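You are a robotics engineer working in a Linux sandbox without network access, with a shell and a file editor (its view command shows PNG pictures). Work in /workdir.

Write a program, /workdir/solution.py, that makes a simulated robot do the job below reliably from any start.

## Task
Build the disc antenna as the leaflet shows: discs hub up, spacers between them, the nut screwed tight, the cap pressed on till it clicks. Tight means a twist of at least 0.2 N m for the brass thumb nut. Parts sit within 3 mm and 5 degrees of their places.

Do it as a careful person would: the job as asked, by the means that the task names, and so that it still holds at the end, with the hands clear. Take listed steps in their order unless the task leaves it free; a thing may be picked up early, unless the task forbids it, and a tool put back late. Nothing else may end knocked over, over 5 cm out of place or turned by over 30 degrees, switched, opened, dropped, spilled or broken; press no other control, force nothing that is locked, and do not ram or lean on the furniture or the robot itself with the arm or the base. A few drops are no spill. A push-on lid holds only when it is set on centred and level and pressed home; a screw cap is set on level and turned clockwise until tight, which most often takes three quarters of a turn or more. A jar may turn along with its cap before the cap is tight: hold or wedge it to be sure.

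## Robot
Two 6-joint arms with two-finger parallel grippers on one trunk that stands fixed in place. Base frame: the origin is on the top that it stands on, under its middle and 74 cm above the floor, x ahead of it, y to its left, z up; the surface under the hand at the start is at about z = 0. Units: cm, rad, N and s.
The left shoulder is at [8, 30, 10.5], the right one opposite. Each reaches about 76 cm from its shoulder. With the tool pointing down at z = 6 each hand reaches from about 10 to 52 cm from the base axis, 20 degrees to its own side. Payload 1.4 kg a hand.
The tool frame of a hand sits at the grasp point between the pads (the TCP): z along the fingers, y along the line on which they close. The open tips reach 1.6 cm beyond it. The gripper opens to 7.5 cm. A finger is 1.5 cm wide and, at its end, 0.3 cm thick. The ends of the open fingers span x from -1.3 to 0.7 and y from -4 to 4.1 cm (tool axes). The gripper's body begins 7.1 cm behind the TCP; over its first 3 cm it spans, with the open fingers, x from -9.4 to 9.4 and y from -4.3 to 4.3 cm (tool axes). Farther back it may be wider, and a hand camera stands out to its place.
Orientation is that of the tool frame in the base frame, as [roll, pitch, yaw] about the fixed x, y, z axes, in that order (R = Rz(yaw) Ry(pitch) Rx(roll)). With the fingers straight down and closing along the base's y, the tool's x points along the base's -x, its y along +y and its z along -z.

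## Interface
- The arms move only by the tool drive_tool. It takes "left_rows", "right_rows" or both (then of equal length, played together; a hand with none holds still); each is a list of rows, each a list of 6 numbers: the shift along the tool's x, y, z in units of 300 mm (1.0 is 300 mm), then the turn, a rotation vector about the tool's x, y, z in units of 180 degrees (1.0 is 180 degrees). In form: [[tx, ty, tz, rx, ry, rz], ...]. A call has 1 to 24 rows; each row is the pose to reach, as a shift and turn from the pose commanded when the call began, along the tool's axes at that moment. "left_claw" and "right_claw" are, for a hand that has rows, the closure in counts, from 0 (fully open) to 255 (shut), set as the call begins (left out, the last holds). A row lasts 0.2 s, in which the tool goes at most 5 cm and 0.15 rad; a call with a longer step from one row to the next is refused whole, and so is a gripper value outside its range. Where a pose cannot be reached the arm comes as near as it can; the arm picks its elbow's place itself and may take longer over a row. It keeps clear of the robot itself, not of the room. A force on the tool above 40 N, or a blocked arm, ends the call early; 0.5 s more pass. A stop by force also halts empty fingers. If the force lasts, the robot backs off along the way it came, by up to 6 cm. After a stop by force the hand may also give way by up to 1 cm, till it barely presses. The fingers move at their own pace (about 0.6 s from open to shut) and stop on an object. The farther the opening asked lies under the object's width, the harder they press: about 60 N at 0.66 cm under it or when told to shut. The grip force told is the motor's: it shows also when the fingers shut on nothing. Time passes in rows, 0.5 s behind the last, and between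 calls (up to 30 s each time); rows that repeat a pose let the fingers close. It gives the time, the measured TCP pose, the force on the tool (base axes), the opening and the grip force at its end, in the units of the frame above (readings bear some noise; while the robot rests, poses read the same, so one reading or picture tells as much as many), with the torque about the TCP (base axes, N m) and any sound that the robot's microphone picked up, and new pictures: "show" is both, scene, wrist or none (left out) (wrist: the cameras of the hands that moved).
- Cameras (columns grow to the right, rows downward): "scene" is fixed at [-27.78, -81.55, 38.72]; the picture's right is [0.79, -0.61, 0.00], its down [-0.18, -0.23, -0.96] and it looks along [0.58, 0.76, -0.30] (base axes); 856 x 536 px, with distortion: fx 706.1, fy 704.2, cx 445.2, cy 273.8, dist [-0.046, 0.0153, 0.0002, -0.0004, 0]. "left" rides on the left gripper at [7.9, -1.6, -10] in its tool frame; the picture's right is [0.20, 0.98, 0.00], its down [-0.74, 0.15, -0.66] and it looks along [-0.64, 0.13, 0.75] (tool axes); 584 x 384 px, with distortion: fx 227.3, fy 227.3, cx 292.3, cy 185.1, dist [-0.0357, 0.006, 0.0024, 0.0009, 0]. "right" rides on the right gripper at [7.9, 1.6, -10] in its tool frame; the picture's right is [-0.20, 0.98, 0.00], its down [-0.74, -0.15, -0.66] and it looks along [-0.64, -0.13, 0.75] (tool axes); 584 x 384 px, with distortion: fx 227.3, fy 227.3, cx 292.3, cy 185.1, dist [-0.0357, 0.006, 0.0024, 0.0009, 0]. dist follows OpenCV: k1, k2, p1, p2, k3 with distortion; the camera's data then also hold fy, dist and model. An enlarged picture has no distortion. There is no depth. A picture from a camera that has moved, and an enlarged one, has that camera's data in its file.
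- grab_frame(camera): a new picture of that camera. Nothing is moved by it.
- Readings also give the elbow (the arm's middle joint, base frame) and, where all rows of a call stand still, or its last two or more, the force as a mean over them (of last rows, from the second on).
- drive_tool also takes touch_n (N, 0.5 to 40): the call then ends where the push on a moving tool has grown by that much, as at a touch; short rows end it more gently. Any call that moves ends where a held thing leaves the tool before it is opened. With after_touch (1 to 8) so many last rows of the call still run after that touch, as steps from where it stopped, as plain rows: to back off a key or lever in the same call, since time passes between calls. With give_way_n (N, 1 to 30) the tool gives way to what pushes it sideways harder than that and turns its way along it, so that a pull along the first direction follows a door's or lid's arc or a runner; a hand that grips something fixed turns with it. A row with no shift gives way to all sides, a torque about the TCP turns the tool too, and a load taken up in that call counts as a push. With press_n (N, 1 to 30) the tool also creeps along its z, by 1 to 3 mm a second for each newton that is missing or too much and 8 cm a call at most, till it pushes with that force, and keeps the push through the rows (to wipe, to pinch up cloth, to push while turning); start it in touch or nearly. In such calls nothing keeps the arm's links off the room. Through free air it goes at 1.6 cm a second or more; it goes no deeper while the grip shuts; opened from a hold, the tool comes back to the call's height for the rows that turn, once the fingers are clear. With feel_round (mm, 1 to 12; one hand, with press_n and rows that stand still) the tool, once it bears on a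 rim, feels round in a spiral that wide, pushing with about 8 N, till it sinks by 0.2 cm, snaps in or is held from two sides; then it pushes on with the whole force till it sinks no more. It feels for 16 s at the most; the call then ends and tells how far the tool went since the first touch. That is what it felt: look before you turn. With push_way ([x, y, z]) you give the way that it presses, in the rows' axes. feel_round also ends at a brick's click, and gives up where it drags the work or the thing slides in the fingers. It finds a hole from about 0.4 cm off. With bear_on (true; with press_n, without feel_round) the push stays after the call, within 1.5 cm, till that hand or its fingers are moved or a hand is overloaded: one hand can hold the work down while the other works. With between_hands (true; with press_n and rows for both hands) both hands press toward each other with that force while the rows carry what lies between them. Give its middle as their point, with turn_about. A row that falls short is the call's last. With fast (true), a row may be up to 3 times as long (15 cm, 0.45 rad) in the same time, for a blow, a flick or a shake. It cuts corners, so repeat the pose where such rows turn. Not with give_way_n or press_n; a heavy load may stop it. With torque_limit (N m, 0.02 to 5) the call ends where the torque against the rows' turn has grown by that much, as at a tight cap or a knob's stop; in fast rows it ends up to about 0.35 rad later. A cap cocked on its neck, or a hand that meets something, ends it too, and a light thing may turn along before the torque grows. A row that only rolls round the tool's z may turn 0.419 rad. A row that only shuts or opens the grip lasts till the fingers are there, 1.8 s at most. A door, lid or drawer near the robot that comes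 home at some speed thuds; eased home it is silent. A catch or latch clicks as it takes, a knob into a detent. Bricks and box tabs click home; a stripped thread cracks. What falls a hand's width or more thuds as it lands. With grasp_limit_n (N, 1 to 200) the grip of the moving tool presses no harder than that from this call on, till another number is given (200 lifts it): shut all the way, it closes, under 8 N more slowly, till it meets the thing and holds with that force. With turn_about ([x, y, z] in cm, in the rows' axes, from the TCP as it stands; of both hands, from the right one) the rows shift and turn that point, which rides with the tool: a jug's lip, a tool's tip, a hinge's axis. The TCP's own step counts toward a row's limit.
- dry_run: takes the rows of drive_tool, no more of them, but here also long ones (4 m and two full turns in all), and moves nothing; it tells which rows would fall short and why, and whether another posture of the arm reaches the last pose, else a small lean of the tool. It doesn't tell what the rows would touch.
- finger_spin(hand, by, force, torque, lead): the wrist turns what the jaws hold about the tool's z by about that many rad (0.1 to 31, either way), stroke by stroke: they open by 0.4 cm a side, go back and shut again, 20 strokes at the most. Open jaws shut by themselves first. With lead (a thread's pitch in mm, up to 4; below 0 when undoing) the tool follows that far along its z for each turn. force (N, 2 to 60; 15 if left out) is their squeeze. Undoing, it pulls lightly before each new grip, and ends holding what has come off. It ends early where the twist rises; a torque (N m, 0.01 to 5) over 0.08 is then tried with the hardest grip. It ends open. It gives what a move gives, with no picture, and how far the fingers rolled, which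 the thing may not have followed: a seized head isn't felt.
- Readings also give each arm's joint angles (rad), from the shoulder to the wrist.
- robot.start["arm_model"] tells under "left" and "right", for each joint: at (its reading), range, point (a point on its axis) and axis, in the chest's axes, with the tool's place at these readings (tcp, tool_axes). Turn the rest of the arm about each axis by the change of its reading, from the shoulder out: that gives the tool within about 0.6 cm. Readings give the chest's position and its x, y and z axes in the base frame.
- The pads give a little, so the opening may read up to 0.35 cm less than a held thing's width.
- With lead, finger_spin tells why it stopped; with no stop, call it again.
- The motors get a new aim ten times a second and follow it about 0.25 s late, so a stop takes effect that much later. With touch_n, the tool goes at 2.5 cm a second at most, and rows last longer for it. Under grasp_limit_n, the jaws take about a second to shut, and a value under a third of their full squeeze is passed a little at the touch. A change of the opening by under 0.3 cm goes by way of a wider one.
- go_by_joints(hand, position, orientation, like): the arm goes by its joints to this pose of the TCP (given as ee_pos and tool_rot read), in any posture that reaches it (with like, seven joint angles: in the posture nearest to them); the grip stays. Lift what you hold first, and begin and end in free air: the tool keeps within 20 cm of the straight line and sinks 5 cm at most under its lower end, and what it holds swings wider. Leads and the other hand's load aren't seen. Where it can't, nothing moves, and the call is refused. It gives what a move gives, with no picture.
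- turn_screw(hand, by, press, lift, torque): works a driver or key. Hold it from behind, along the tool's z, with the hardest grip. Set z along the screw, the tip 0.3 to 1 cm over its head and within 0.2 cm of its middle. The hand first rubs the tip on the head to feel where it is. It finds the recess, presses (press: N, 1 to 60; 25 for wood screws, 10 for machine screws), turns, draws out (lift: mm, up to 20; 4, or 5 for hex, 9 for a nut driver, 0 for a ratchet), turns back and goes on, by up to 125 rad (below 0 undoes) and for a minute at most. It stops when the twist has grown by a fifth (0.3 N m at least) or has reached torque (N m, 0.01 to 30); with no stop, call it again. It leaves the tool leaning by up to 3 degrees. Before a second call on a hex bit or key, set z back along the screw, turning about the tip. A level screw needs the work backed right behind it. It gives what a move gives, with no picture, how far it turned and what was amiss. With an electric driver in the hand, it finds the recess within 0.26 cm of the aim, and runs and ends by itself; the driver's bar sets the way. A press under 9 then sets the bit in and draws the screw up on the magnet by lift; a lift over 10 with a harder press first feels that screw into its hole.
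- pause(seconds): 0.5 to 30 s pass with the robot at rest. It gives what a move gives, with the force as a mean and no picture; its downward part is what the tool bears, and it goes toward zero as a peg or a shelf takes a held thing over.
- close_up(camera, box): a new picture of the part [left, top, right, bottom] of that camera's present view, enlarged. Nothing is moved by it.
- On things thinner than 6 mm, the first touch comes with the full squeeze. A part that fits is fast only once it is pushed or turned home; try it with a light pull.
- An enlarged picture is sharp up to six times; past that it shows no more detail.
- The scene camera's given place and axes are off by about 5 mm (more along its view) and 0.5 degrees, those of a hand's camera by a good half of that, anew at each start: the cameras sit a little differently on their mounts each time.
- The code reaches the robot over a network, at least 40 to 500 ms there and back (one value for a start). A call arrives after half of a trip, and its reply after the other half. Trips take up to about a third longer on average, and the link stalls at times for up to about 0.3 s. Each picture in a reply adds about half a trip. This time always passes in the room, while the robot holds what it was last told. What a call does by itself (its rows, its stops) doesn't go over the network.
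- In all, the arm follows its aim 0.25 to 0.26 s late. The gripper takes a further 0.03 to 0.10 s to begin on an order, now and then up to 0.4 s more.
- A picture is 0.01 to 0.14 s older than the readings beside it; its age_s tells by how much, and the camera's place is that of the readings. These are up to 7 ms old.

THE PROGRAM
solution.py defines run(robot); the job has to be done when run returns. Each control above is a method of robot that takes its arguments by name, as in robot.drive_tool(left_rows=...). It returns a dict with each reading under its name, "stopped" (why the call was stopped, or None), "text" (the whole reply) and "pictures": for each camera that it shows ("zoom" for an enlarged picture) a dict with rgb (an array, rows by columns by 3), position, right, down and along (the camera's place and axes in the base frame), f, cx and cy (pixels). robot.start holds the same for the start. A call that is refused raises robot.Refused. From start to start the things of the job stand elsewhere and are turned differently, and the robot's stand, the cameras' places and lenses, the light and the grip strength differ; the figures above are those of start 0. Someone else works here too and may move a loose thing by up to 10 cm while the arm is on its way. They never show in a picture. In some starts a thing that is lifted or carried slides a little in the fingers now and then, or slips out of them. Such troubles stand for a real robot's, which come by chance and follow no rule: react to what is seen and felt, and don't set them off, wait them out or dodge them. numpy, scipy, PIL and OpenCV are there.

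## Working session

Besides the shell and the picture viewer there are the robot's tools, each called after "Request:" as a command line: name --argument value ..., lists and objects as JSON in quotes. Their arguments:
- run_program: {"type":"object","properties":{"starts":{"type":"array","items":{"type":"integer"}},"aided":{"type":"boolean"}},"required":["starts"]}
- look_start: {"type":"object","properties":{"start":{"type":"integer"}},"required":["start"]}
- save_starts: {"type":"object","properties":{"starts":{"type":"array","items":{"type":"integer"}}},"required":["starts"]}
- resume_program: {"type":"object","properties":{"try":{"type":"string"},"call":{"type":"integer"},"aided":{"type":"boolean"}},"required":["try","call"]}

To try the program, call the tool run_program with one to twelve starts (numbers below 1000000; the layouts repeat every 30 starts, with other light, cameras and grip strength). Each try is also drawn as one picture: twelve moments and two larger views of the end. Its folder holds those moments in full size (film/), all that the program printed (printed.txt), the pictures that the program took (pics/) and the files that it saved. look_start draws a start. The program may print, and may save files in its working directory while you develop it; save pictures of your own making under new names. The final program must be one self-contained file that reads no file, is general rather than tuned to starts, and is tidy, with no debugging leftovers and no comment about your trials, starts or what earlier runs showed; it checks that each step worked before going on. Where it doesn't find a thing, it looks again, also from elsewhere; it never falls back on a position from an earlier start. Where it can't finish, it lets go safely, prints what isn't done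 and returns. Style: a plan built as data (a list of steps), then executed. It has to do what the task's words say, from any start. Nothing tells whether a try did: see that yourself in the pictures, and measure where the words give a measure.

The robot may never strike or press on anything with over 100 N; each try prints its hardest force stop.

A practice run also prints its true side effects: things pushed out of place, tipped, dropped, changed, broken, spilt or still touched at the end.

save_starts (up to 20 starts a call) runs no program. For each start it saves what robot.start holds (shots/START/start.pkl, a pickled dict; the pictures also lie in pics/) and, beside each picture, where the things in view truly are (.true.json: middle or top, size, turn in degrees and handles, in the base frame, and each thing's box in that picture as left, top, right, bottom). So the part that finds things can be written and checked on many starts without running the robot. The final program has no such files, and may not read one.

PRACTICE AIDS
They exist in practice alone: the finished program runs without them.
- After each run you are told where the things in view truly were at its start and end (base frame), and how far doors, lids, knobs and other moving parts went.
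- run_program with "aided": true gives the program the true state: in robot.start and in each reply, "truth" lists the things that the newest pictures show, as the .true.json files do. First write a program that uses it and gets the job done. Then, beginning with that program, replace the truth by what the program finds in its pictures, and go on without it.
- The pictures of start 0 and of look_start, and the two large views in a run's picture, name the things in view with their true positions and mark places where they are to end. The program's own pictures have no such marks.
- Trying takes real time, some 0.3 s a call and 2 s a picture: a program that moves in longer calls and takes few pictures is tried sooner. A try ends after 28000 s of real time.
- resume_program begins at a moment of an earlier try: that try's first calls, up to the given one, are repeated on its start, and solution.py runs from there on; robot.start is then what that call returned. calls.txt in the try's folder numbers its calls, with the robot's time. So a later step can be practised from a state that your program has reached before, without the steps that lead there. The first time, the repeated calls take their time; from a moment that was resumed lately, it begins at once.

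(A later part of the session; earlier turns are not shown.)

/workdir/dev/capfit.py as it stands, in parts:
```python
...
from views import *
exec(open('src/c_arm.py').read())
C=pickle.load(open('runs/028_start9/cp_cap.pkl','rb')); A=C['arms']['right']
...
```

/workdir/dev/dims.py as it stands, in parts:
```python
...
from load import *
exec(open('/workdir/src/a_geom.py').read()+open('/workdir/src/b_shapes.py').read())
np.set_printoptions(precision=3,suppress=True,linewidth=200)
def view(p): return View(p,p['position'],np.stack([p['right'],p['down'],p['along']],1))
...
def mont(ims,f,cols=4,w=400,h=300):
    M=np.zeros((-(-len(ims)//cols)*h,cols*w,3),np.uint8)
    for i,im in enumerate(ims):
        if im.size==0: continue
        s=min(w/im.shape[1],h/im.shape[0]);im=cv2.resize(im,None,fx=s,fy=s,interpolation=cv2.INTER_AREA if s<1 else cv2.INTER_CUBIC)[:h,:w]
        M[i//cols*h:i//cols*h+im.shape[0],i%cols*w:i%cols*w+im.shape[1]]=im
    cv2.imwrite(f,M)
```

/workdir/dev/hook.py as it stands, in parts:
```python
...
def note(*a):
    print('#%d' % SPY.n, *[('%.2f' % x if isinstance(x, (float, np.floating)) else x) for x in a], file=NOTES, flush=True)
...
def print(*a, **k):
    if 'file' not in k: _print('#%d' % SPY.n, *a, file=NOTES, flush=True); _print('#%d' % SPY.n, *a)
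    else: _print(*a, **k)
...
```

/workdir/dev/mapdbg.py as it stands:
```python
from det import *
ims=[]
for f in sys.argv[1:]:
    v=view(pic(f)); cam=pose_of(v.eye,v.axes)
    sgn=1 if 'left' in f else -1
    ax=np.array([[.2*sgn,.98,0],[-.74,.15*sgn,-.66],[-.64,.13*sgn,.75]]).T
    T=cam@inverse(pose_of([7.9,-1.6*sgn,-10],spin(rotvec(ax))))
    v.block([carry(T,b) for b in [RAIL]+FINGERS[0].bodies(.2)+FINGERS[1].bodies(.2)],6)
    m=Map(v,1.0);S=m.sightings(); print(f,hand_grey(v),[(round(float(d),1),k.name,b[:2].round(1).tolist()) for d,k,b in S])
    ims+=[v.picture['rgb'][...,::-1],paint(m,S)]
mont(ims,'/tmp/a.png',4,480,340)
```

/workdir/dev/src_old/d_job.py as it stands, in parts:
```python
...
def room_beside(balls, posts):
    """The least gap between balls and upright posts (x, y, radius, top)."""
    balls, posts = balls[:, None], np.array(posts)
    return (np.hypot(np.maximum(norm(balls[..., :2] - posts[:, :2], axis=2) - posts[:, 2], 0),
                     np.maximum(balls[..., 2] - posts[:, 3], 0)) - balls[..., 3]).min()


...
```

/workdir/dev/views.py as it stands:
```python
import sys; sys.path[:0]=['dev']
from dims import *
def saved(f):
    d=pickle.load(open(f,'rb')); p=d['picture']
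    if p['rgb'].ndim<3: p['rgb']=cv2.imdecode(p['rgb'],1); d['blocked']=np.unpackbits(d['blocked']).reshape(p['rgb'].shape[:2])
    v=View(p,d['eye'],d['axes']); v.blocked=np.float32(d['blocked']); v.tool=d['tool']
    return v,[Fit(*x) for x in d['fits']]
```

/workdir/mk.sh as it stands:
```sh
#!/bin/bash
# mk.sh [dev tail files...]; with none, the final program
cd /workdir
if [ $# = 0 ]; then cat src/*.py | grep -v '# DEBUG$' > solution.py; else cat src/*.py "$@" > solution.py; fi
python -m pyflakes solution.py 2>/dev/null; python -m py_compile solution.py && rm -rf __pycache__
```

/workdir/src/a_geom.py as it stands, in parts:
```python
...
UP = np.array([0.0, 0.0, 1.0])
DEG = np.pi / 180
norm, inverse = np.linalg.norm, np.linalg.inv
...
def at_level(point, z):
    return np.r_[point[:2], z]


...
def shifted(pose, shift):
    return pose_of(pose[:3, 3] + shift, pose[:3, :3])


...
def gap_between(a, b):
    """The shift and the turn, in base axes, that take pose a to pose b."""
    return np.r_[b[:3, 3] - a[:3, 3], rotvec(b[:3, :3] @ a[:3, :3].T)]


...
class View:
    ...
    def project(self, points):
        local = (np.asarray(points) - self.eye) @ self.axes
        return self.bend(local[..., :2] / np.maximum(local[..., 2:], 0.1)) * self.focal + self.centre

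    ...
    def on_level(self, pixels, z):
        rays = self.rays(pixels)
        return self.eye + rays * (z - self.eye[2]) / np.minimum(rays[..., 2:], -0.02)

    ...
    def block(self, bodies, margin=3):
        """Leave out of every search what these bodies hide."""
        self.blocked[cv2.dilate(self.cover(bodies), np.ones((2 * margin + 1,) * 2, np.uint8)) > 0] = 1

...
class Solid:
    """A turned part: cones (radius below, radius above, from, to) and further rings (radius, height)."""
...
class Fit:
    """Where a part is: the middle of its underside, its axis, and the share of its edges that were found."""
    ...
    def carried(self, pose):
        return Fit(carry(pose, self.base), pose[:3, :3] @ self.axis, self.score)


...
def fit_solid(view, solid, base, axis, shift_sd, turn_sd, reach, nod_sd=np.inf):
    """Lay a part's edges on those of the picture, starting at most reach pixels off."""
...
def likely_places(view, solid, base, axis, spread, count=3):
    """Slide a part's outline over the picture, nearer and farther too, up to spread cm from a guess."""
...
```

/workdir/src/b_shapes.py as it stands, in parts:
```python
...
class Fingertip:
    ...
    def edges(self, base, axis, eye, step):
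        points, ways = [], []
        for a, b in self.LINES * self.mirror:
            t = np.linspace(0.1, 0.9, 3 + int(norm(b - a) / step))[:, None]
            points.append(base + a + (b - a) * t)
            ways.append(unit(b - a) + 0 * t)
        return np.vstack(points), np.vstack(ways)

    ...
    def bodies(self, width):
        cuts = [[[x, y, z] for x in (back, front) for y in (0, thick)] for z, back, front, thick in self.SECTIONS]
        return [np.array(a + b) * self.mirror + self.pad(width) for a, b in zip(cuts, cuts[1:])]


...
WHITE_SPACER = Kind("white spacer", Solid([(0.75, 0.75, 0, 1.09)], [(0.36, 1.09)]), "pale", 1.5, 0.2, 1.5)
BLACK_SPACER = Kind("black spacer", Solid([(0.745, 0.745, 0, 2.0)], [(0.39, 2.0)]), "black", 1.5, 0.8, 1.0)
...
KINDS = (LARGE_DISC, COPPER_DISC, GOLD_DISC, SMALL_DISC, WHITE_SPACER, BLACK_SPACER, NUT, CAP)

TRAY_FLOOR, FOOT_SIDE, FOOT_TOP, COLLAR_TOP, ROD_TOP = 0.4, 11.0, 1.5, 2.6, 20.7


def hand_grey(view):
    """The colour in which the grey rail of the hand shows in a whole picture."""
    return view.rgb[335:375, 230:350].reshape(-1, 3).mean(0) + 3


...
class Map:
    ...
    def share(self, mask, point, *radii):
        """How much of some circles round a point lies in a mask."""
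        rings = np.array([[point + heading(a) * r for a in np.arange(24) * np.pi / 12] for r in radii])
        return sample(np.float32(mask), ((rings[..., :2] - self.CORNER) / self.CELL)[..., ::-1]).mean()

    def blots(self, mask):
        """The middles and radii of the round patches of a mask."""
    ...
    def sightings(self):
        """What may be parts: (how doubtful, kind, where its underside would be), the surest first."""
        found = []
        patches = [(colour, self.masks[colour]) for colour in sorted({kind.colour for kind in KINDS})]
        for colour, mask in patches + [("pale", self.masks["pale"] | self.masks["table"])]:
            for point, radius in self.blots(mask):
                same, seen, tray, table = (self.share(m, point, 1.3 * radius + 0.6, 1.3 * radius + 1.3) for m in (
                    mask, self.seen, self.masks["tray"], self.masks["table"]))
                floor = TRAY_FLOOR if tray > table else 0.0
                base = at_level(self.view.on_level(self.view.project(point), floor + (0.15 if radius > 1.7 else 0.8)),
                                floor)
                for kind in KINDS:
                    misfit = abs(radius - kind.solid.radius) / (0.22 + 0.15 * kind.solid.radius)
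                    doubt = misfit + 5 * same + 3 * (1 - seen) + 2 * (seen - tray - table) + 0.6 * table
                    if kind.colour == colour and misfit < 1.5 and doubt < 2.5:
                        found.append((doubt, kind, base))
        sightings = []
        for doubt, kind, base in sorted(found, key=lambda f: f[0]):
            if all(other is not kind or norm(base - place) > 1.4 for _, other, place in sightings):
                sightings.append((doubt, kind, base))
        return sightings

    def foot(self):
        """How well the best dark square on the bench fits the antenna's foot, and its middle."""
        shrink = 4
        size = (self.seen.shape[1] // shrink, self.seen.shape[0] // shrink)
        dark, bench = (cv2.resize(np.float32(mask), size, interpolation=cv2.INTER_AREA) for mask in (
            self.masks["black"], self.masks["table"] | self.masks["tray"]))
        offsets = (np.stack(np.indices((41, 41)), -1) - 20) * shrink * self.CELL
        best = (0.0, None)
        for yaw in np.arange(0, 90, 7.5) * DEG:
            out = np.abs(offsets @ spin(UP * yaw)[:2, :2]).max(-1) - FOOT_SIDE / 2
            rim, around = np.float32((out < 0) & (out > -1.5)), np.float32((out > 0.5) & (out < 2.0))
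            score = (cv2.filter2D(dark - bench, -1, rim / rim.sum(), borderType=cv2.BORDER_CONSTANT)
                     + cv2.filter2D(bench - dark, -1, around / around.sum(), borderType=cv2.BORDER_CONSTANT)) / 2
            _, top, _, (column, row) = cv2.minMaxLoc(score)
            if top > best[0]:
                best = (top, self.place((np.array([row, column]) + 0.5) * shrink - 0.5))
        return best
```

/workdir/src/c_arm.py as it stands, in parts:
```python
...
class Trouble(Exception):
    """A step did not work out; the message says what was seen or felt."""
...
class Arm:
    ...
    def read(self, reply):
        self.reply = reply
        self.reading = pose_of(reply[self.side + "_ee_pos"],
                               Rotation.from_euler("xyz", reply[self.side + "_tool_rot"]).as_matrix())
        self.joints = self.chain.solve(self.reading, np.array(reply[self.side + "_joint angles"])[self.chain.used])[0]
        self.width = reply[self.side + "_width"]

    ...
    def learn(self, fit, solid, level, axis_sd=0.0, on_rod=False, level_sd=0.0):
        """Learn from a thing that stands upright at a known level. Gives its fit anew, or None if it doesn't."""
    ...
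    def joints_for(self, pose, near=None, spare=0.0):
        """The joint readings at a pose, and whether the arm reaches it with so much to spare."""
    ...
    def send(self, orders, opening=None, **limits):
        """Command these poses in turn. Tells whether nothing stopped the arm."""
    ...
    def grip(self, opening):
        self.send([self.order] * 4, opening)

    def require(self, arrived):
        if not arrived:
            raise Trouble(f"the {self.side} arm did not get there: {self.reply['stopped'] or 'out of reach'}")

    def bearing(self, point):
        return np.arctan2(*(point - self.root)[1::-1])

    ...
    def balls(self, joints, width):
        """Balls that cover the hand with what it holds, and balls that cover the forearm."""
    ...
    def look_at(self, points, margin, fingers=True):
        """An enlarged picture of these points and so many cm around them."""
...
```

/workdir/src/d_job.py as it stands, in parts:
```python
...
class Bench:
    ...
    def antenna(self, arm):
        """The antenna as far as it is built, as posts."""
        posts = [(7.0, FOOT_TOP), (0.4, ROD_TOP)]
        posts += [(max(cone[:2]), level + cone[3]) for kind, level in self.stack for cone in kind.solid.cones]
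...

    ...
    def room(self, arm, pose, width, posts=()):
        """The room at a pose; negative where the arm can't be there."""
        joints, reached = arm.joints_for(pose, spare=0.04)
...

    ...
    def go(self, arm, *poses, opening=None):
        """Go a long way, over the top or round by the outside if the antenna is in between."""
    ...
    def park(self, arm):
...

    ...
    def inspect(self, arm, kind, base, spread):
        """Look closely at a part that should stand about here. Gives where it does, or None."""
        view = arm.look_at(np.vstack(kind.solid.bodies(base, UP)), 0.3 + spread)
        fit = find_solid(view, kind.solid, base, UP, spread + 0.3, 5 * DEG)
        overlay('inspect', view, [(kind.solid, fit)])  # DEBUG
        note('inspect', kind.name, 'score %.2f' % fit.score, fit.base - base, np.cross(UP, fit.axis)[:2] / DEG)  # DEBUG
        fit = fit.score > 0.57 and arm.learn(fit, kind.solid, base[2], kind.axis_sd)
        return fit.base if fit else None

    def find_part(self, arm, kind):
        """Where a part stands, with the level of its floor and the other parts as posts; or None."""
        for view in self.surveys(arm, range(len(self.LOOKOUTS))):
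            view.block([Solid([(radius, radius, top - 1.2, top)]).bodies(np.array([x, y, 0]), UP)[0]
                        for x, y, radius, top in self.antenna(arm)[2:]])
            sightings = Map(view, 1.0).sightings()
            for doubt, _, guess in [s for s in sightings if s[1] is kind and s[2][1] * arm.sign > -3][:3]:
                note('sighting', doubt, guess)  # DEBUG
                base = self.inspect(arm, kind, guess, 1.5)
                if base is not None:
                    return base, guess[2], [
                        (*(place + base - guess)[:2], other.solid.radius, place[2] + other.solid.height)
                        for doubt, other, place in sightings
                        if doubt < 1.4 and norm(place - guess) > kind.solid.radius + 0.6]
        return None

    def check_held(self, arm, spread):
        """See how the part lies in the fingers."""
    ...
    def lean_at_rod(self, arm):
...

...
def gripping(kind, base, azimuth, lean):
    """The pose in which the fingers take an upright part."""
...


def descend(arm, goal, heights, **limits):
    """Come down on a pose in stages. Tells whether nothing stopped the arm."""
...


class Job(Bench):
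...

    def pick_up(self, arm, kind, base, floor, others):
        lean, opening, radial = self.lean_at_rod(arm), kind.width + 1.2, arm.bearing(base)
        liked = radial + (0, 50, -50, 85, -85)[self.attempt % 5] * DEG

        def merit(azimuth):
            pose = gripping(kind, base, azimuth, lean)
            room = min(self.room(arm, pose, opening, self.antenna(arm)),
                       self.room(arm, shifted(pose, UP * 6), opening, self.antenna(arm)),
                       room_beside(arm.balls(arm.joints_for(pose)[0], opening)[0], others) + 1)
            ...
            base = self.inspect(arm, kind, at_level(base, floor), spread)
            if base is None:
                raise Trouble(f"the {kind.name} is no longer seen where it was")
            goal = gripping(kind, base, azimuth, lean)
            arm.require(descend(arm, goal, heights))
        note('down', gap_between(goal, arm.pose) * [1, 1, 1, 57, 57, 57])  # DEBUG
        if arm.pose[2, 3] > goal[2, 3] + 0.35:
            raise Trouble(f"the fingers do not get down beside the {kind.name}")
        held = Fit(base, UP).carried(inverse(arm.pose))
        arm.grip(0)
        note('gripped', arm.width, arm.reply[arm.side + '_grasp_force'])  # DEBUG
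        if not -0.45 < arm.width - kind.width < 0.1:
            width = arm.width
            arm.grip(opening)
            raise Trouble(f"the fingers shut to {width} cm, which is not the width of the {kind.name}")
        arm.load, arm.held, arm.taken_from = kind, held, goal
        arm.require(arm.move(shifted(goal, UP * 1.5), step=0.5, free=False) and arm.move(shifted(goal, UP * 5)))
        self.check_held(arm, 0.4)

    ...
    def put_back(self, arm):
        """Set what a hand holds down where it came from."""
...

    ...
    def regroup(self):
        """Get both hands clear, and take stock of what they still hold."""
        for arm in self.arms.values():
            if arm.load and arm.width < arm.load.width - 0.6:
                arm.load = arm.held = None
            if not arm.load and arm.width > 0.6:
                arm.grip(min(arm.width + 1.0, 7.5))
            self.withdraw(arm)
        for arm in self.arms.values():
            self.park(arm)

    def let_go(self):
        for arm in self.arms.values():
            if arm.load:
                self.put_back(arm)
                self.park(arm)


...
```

View /tmp/a.png

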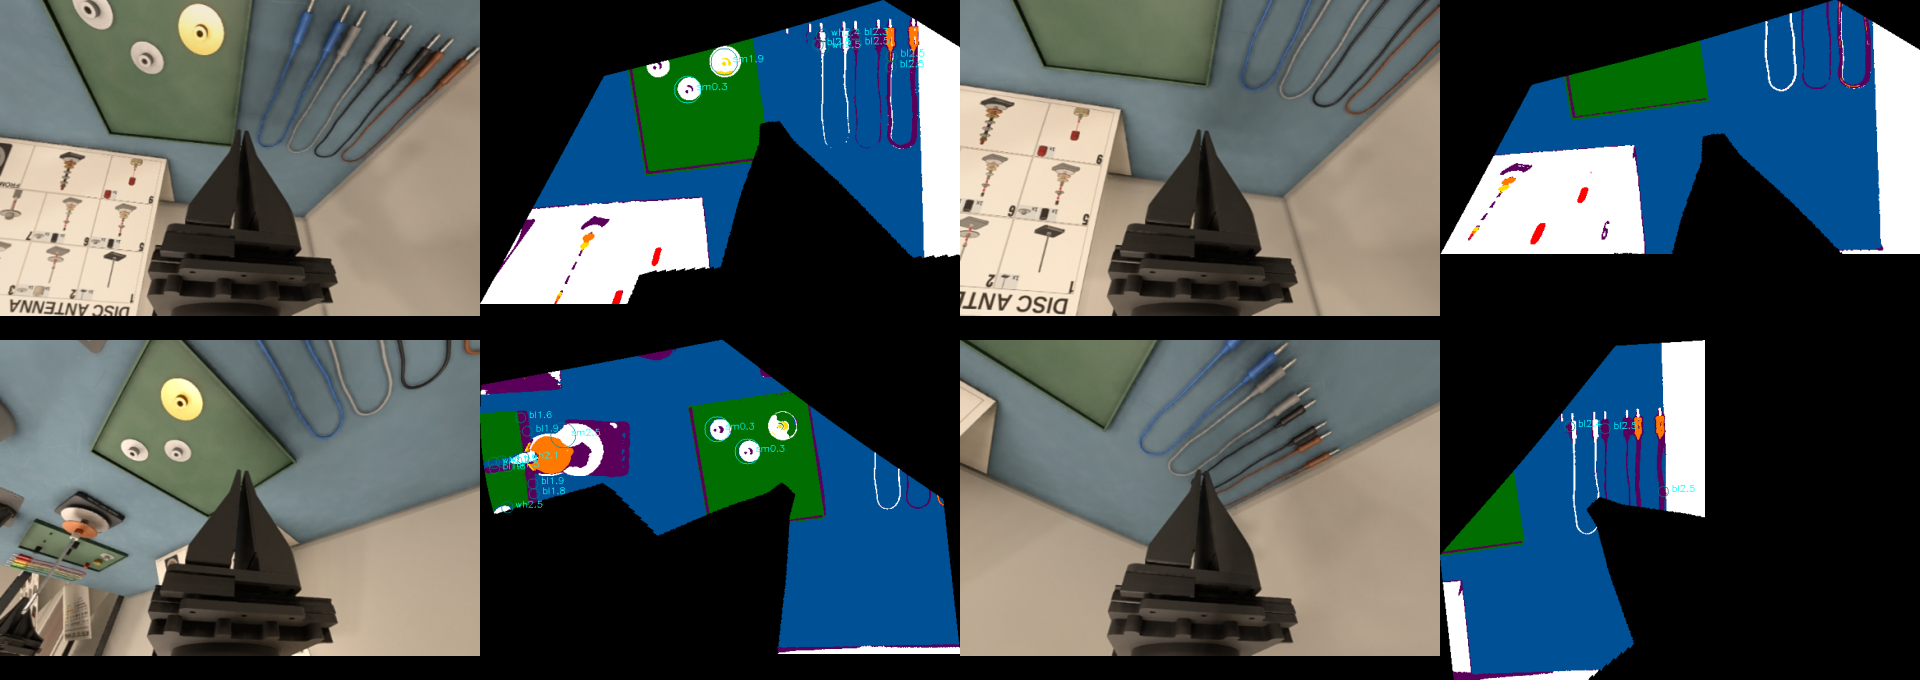

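```bash
cd /workdir && python - <<'E'
s=open('src/b_shapes.py').read()
a=s.index("        found = []\n        patches"); b=s.index("    def foot(self)")
s=s[:a]+'''        found = []
        patches = [(colour, self.masks[colour]) for colour in sorted({kind.colour for kind in KINDS})]
        patches += [("pale", self.masks["pale"] | self.masks["table"]),
                    ("any", self.seen & ~self.masks["tray"] & ~self.masks["table"])]
        for colour, mask in patches:
            for point, radius in self.blots(mask):
                same, seen, tray, table = (self.share(m, point, 1.3 * radius + 0.6, 1.3 * radius + 1.3) for m in (
                    mask, self.seen, self.masks["tray"], self.masks["table"]))
                floor = TRAY_FLOOR if tray > table else 0.0
                pixel = self.view.project(point)
                base = at_level(self.view.on_level(pixel, floor + (0.15 if radius > 1.7 else 0.8)), floor)
                for kind in KINDS:
                    misfit = abs(radius - kind.solid.radius) / (0.22 + 0.15 * kind.solid.radius)
                    doubt = misfit + 4 * same + 3 * (1 - tray - table) + 0.6 * table + 0.5 * (colour == "any")
                    if (kind.colour == colour or colour == "any" and kind.solid.radius > 1) and misfit < 1.5:
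                        found.append((doubt, kind, base))
        sightings = []
        for doubt, kind, base in sorted(found, key=lambda f: f[0]):
            if doubt < 2.5 and not any(norm(base - place) < 1.4 if other is kind else
                                       norm(base - place) < other.solid.radius - 1.5 * kind.solid.radius
                                       for _, other, place in sightings):
                sightings.append((doubt, kind, base))
        return sightings

'''+s[b:]
s=s.replace("for m in (\n                    mask, self.seen, self.masks[\"tray\"]","for m in (\n                    mask, self.masks[\"tray\"]").replace("same, seen, tray, table =","same, tray, table =")
open('src/b_shapes.py','w').write(s)
E
python dev/mapdbg.py runs/030_start32/pics/{250,254}_left.png runs/018_start{9,16}/pics/{501,498}_right.png 2>&1 | cut -c1-400
cat > dev/peg.py <<'E'
from views import *
PEG=Solid([(.25,.25,0,.55),(.25,.16,.55,.7)],[(.25,0),(.16,.7)],rims=False)
def pegs(v,base,kind):
    v.block(kind.solid.bodies(base,UP),4)
    places,reach=likely_places(v,PEG,base,UP,3.0,4)
    out=[]
    for p in places:
        p=v.on_level(v.project(p+UP*.35),base[2]+.35)-UP*.35
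        f=fit_solid(v,PEG,p,UP,.15,.01,reach); out.append(f)
    return out
ims=[]
fs=['runs/030_start37/o0086_inspect.pkl','runs/030_start37/o0088_inspect.pkl','runs/030_start37/o0091_inspect.pkl','runs/030_start32/o0086_inspect.pkl','runs/030_start32/o0088_inspect.pkl','runs/030_start32/o0175_inspect.pkl']+sorted(glob.glob('runs/018_start*/o0*_inspect.pkl'))
for f in fs:
    v,(fit,)=saved(f)
    k=[k for k in (WHITE_SPACER,BLACK_SPACER) if fit_solid(v,k.solid,fit.base,fit.axis,.01,.01,3).score>fit.score-.04]
    if not k or fit.score<.6: continue
    P=pegs(v,fit.base,k[0]); print(f[9:],[('%.2f'%p.score,(p.base-fit.base).round(1).tolist()) for p in P if p.score>.3])
    im=v.picture['rgb'][...,::-1].copy()
    for p in P:
        for x,y in v.project(PEG.edges(p.base,UP,v.eye,.08)[0]): cv2.circle(im,(int(x),int(y)),1,(255,0,255) if p.score>.5 else (0,255,255),-1)
    ims.append(im)
mont(ims[:42],'/tmp/a.png',7,270,180)
E
python dev/peg.py | cut -c1-200
```

```text
runs/030_start32/pics/250_left.png [41.388 35.785 30.408] [(0.3, 'small silver disc', [24.5, 18.3]), (1.5, 'gold disc', [19.6, 24.7]), (1.7, 'gold disc', [24.5, 18.3]), (1.7, 'brass thumb nut', [20.8, 13.4]), (1.9, 'small silver disc', [19.6, 24.7]), (2.4, 'copper disc', [19.6, 24.7]), (2.5, 'white spacer', [14.9, 41.9]), (2.5, 'black spacer', [20.4, 53.8]), (2.5, 'white spacer', [17.0, 42.0]), (2
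runs/030_start32/pics/254_left.png [35.592 30.234 24.582] [(0.3, 'small silver disc', [20.0, 12.3]), (0.3, 'small silver disc', [24.2, 17.9]), (1.5, 'black spacer', [17.9, -24.2]), (1.5, 'black spacer', [27.0, -26.6]), (1.6, 'black spacer', [32.0, -21.7]), (1.7, 'black spacer', [30.1, -21.9]), (1.7, 'black spacer', [27.4, -29.1]), (1.7, 'black spacer', [20.5, -22.9]), (1.8, 'brass thumb nut', [20.
Traceback (most recent call last):
  File "/workdir/dev/mapdbg.py", line 4, in <module>
    v=view(pic(f)); cam=pose_of(v.eye,v.axes)
           ~~~^^^
  File "/workdir/dev/load.py", line 3, in pic
    p=json.load(open(f[:-4]+'.json'))
                ~~~~^^^^^^^^^^^^^^^^
FileNotFoundError: [Errno 2] No such file or directory: 'runs/018_start9/pics/501_right.json'
start37/o0086_inspect.pkl [('0.63', [0.6, -1.3, 0.0]), ('0.64', [0.6, -1.3, 0.1]), ('0.70', [0.7, -1.3, 0.0]), ('0.62', [0.6, -1.3, 0.0])]
start37/o0088_inspect.pkl [('0.48', [0.6, -1.3, 0.0]), ('0.48', [0.6, -1.3, 0.0]), ('0.49', [0.5, -1.3, 0.1]), ('0.45', [0.7, -1.3, -0.1])]
start37/o0091_inspect.pkl [('0.45', [0.5, -1.3, 0.1]), ('0.42', [0.6, -1.3, 0.0]), ('0.37', [6.1, 1.0, -0.0]), ('0.36', [6.3, 1.0, -0.1])]
start32/o0086_inspect.pkl [('0.44', [0.5, 0.6, -0.0]), ('0.31', [0.5, 0.6, 0.0]), ('0.38', [0.6, 0.4, 0.0])]
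start32/o0088_inspect.pkl [('0.33', [-0.2, -0.7, 0.0]), ('0.34', [-0.2, -0.7, -0.0]), ('0.38', [-0.1, -0.7, -0.1])]
start32/o0175_inspect.pkl [('0.50', [0.4, -0.7, 0.0]), ('0.51', [0.4, -0.6, -0.0])]
start16/o0013_inspect.pkl [('0.33', [2.5, -3.7, -0.0]), ('0.35', [3.0, -3.9, 0.0]), ('0.35', [0.0, 0.8, -0.1]), ('0.34', [-0.0, 0.8, 0.0])]
start16/o0014_inspect.pkl [('0.51', [-0.4, -0.8, -0.0]), ('0.36', [-0.2, -0.9, -0.0])]
start16/o0085_inspect.pkl [('0.49', [0.2, -0.8, 0.0]), ('0.46', [0.4, -0.7, -0.0]), ('0.57', [0.1, -0.7, 0.0])]
start16/o0087_inspect.pkl [('0.41', [4.9, -1.9, -0.0]), ('0.40', [5.2, -1.0, -0.1])]
start16/o0090_inspect.pkl [('0.58', [6.8, 0.2, -0.1]), ('0.47', [7.4, -0.4, -0.1]), ('0.56', [6.4, 0.2, 0.0]), ('0.60', [6.0, 0.2, 0.2])]
start16/o0168_inspect.pkl [('0.43', [-0.1, -0.8, 0.0])]
start16/o0170_inspect.pkl [('0.31', [7.0, 0.7, -0.1]), ('0.34', [6.6, -0.3, -0.1])]
start16/o0173_inspect.pkl []
start16/o0251_inspect.pkl [('0.43', [2.8, -4.0, 0.0]), ('0.38', [2.7, -3.9, 0.0]), ('0.41', [2.8, -4.1, -0.0]), ('0.49', [-0.0, 0.8, -0.0])]
start16/o0256_inspect.pkl [('0.69', [-0.2, 0.8, 0.1]), ('0.69', [-0.1, 0.7, 0.0]), ('0.40', [-0.3, -4.4, -0.0])]
start16/o0334_inspect.pkl [('0.37', [-0.1, -0.9, 0.0])]
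start16/o0336_inspect.pkl [('0.33', [-0.1, 0.8, 0.0]), ('0.34', [-0.0, 0.8, -0.0])]
start16/o0339_inspect.pkl [('0.75', [8.5, -0.2, 0.0]), ('0.40', [9.0, -1.1, 0.0])]
start16/o0417_inspect.pkl [('0.64', [1.6, 1.7, -0.0]), ('0.46', [1.2, 1.6, -0.0]), ('0.31', [1.0, 1.4, 0.0])]
start16/o0419_inspect.pkl [('0.68', [1.6, 1.7, 0.0]), ('0.69', [1.5, 1.7, 0.1]), ('0.33', [1.9, 1.8, 0.0]), ('0.60', [1.4, 1.6, 0.1])]
start16/o0422_inspect.pkl [('0.68', [1.5, 1.7, 0.0]), ('0.64', [1.3, 1.6, 0.1]), ('0.55', [1.7, 1.7, -0.0]), ('0.63', [1.4, 1.6, 0.1])]
start2/o0012_inspect.pkl [('0.43', [0.0, 0.8, 0.0]), ('0.41', [0.1, 0.8, -0.0]), ('0.39', [-0.1, 0.8, -0.0]), ('0.46', [0.4, 0.7, 0.0])]
start2/o0013_inspect.pkl []
start9/o0013_inspect.pkl [('0.51', [0.0, 0.8, -0.0]), ('0.35', [2.8, -4.1, 0.0]), ('0.38', [2.5, -4.2, -0.0])]
start9/o0014_inspect.pkl [('0.66', [-0.3, -0.8, 0.0]), ('0.72', [-0.1, -0.8, 0.0]), ('0.64', [-0.4, -0.8, 0.0]), ('0.77', [0.0, -0.8, 0.0])]
start9/o0084_inspect.pkl [('0.71', [-0.6, -1.7, 0.0]), ('0.73', [-0.6, -1.7, 0.0]), ('0.72', [-0.6, -1.8, 0.1]), ('0.72', [-0.6, -1.7, -0.0])]
start9/o0086_inspect.pkl [('0.54', [-0.6, -1.7, 0.0]), ('0.49', [-0.6, -1.7, 0.0]), ('0.37', [2.9, 2.6, -0.0]), ('0.50', [-0.6, -1.7, 0.0])]
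start9/o0089_inspect.pkl [('0.48', [-0.6, -1.7, 0.0]), ('0.51', [-0.7, -1.7, 0.1]), ('0.62', [-0.8, -1.7, 0.2])]
start9/o0167_inspect.pkl [('0.94', [-0.3, -0.7, 0.0]), ('0.61', [-0.2, -0.8, 0.0])]
start9/o0169_inspect.pkl [('0.45', [6.2, -0.5, -0.1]), ('0.39', [6.4, -0.6, -0.1]), ('0.41', [6.2, -0.5, -0.1])]
start9/o0172_inspect.pkl []
start9/o0250_inspect.pkl [('0.64', [-0.0, 0.8, 0.0]), ('0.62', [0.1, 0.8, -0.0]), ('0.37', [2.4, -4.2, -0.0]), ('0.57', [0.2, 0.7, 0.0])]
start9/o0252_inspect.pkl [('0.47', [0.5, 0.7, -0.0]), ('0.55', [0.1, 0.8, -0.0]), ('0.55', [0.1, 0.8, 0.0])]
start9/o0255_inspect.pkl [('0.34', [-1.7, -4.5, -0.0]), ('0.56', [0.2, 0.7, 0.0]), ('0.40', [-1.7, -4.4, -0.0])]
start9/o0333_inspect.pkl [('0.65', [-0.4, -0.8, -0.0]), ('0.72', [-0.1, -0.8, 0.0]), ('0.74', [0.0, -0.8, -0.0]), ('0.60', [-0.5, -0.8, 0.0])]
start9/o0335_inspect.pkl [('0.48', [-0.0, 0.8, 0.0]), ('0.48', [0.0, 0.8, -0.0])]
start9/o0416_inspect.pkl [('0.50', [-0.2, -0.9, -0.0])]
start9/o0418_inspect.pkl [('0.37', [3.5, 4.3, 0.0]), ('0.37', [3.8, 4.4, -0.0]), ('0.47', [-0.1, -0.8, 0.0]), ('0.39', [3.1, 4.4, -0.0])]
```

View /tmp/a.png

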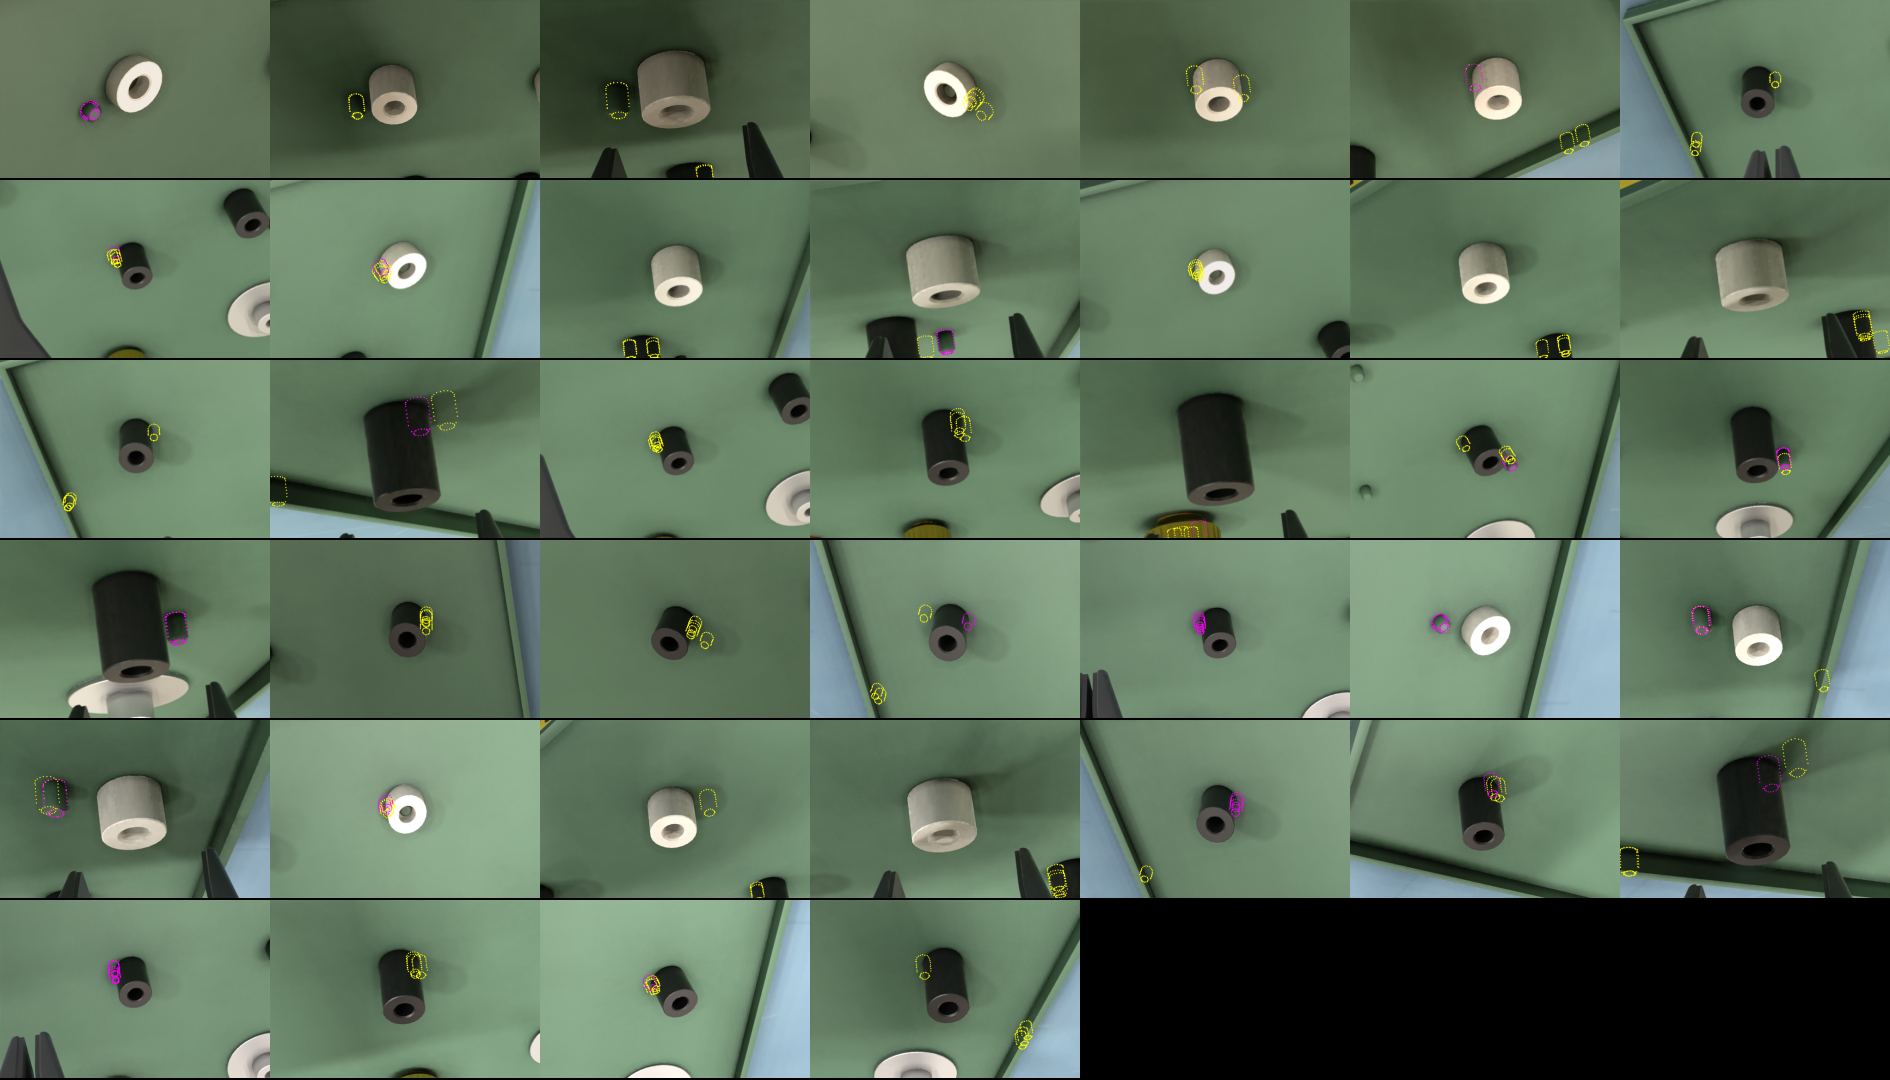

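```bash
cd /workdir && python - <<'E'
s=open('src/b_shapes.py').read()
s=s.replace('''
TRAY_FLOOR, FOOT_SIDE''','''PEG = Solid([(0.25, 0.25, 0, 0.55), (0.25, 0.16, 0.55, 0.7)], [(0.25, 0), (0.16, 0.7)], rims=False)

TRAY_FLOOR, FOOT_SIDE''')
s=s.replace('''def hand_grey(view):''','''def pegs_beside(view, solid, base):
    """The tray's pegs next to a part, as posts measured from that part."""
    view.block(solid.bodies(base, UP), 6)
    places, reach = likely_places(view, PEG, base, UP, solid.radius + 2.2, 6)
    middle = UP * PEG.middle
    fits = [fit_solid(view, PEG, view.on_level(view.project(place + middle), (base + middle)[2]) - middle, UP,
                      0.15, 0.01, reach) for place in places]
    return [(*(fit.base - base)[:2], PEG.radius, PEG.height) for fit in fits
            if fit.score > 0.42 and 0.27 < norm(fit.base - base) - solid.radius < 2.5]


def hand_grey(view):''')
open('src/b_shapes.py','w').write(s)

s=open('src/c_arm.py').read()
s=s.replace("        self.send([self.order] * 4, opening)\n","        return self.send([self.order] * 4, opening)\n")
open('src/c_arm.py','w').write(s)

s=open('src/d_job.py').read()
s=s.replace('''Gives where it does, or None."""
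        view = arm.look_at(np.vstack(kind.solid.bodies(base, UP)), 0.3 + spread)''','''Gives where it does and the pegs by it, or None."""
        view = arm.look_at(np.vstack(kind.solid.bodies(base, UP)), 0.3 + spread)''')
s=s.replace('''        fit = fit.score > 0.57 and arm.learn(fit, kind.solid, base[2], kind.axis_sd)
        return fit.base if fit else None
''','''        learnt = fit.score > 0.57 and arm.learn(fit, kind.solid, base[2], kind.axis_sd)
        if not learnt:
            return None
        return learnt.base, pegs_beside(view, kind.solid, fit.base) if kind.solid.radius < 2 and spread > 1 else []
''')
s=s.replace('''with the level of its floor and the other parts as posts; or None."""''','''the level of its floor, and the things round it as posts measured from it; or None."""''')
s=s.replace('''                base = self.inspect(arm, kind, guess, 1.5)
                if base is not None:
                    return base, guess[2], [
                        (*(place + base - guess)[:2], other.solid.radius, place[2] + other.solid.height)
                        for doubt, other, place in sightings
                        if doubt < 1.4 and norm(place - guess) > kind.solid.radius + 0.6]
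''','''                seen = self.inspect(arm, kind, guess, 1.5)
                if seen:
                    return seen[0], guess[2], seen[1] + [
                        (*(place - guess)[:2], max(cone[:2]), place[2] - guess[2] + cone[3])
                        for doubt, other, place in sightings for cone in other.solid.cones
                        if doubt < 1.4 and norm(place - guess) > kind.solid.radius + 0.6]
''')
a=s.index("    def pick_up(self"); b=s.index("        held = Fit(base, UP).carried(inverse(arm.pose))")
s=s[:a]+'''    def way_in(self, arm, kind, base, lean, around):
        """How awkward it is to take a part from each azimuth."""
        radial, posts, opening = arm.bearing(base), self.antenna(arm), kind.width + 1.2
        around = np.reshape(around, (-1, 4)) + [base[0], base[1], 0, base[2]]
        liked = (0, 50, -50, 85, -85)[self.attempt % 5]
        costs = {}
        for degrees in range(-100, 101, 10):
            pose = gripping(kind, base, radial + degrees * DEG, lean)
            joints = arm.joints_for(pose)[0]
            hand = np.vstack([arm.balls(joints, width)[0] for width in (kind.width, opening)])
            lacks = [2.0 - min(self.room(arm, shifted(pose, UP * height), opening, posts) for height in (0, 6)),
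                     1.5 * (1.0 - room_beside(hand, around)), (np.abs(hand[:, 1]) + hand[:, 3]).max() - BENCH_HALF]
            costs[degrees] = (np.maximum(lacks, 0) ** 2).sum() + abs(degrees - liked) / 200
        return costs

    def pick_up(self, arm, kind, base, floor, around):
        def look_again(spread):
            seen = self.inspect(arm, kind, at_level(base, floor), spread)
            if not seen:
                raise Trouble(f"the {kind.name} is no longer seen where it was")
            return seen

        lean, opening, degrees = self.lean_at_rod(arm), kind.width + 1.2, None
        for _ in range(3):
            costs = self.way_in(arm, kind, base, lean, around)
            if degrees is not None and costs[degrees] < min(costs.values()) + 0.3:
                break
            degrees = min(costs, key=costs.get)
            note('azimuth', degrees, costs[degrees], 'lean', lean / DEG, np.array([p[:2] for p in around if p[2] < 0.3]).round(1).tolist())  # DEBUG
            azimuth = arm.bearing(base) + degrees * DEG
            self.go(arm, shifted(gripping(kind, base, azimuth, lean), UP * 6), opening=opening)
            base, pegs = look_again(1.5)
            around = around + pegs
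        above = kind.solid.height - kind.grip_level + 0.7
        arm.require(descend(arm, gripping(kind, base, azimuth, lean), [above + 1, above]))
        base, _ = look_again(0.4)
        goal = gripping(kind, base, azimuth, lean)
        arm.require(descend(arm, goal, [0.9, 0.4, 0]))
        note('down', gap_between(goal, arm.pose) * [1, 1, 1, 57, 57, 57])  # DEBUG
        if arm.pose[2, 3] > goal[2, 3] + 0.25:
            raise Trouble(f"the fingers do not get down beside the {kind.name}")
'''+s[b:]
s=s.replace('''        arm.grip(0)
        note('gripped', arm.width, arm.reply[arm.side + '_grasp_force'])  # DEBUG
        if not -0.45 < arm.width - kind.width < 0.1:
            width = arm.width
            arm.grip(opening)
            raise Trouble(f"the fingers shut to {width} cm, which is not the width of the {kind.name}")
''','''        shut = arm.grip(0)
        note('gripped', arm.width, arm.reply[arm.side + '_grasp_force'])  # DEBUG
        if not shut or not -0.45 < arm.width - kind.width < 0.1:
            raise Trouble(f"the fingers do not shut on the {kind.name}: they stand {arm.width} cm apart")
''')
s=s.replace('''        for arm in self.arms.values():
            self.park(arm)

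    def let_go''','''        for arm in self.arms.values():
            self.park(arm)
        for arm in self.arms.values():
            if arm.load and not self.is_held(arm):
                self.put_back(arm)
                self.park(arm)

    def is_held(self, arm):
        try:
            self.check_held(arm, 0.6)
        except Trouble:
            return False
        return True

    def let_go''')
open('src/d_job.py','w').write(s)
s=open('src/b_shapes.py').read()
s=s.replace("1.5, 2.6, 20.7\n","1.5, 2.6, 20.7\nBENCH_HALF = 55.0\n")
open('src/b_shapes.py','w').write(s)
E
./mk.sh dev/hook.py
```

```text
(no output)
```

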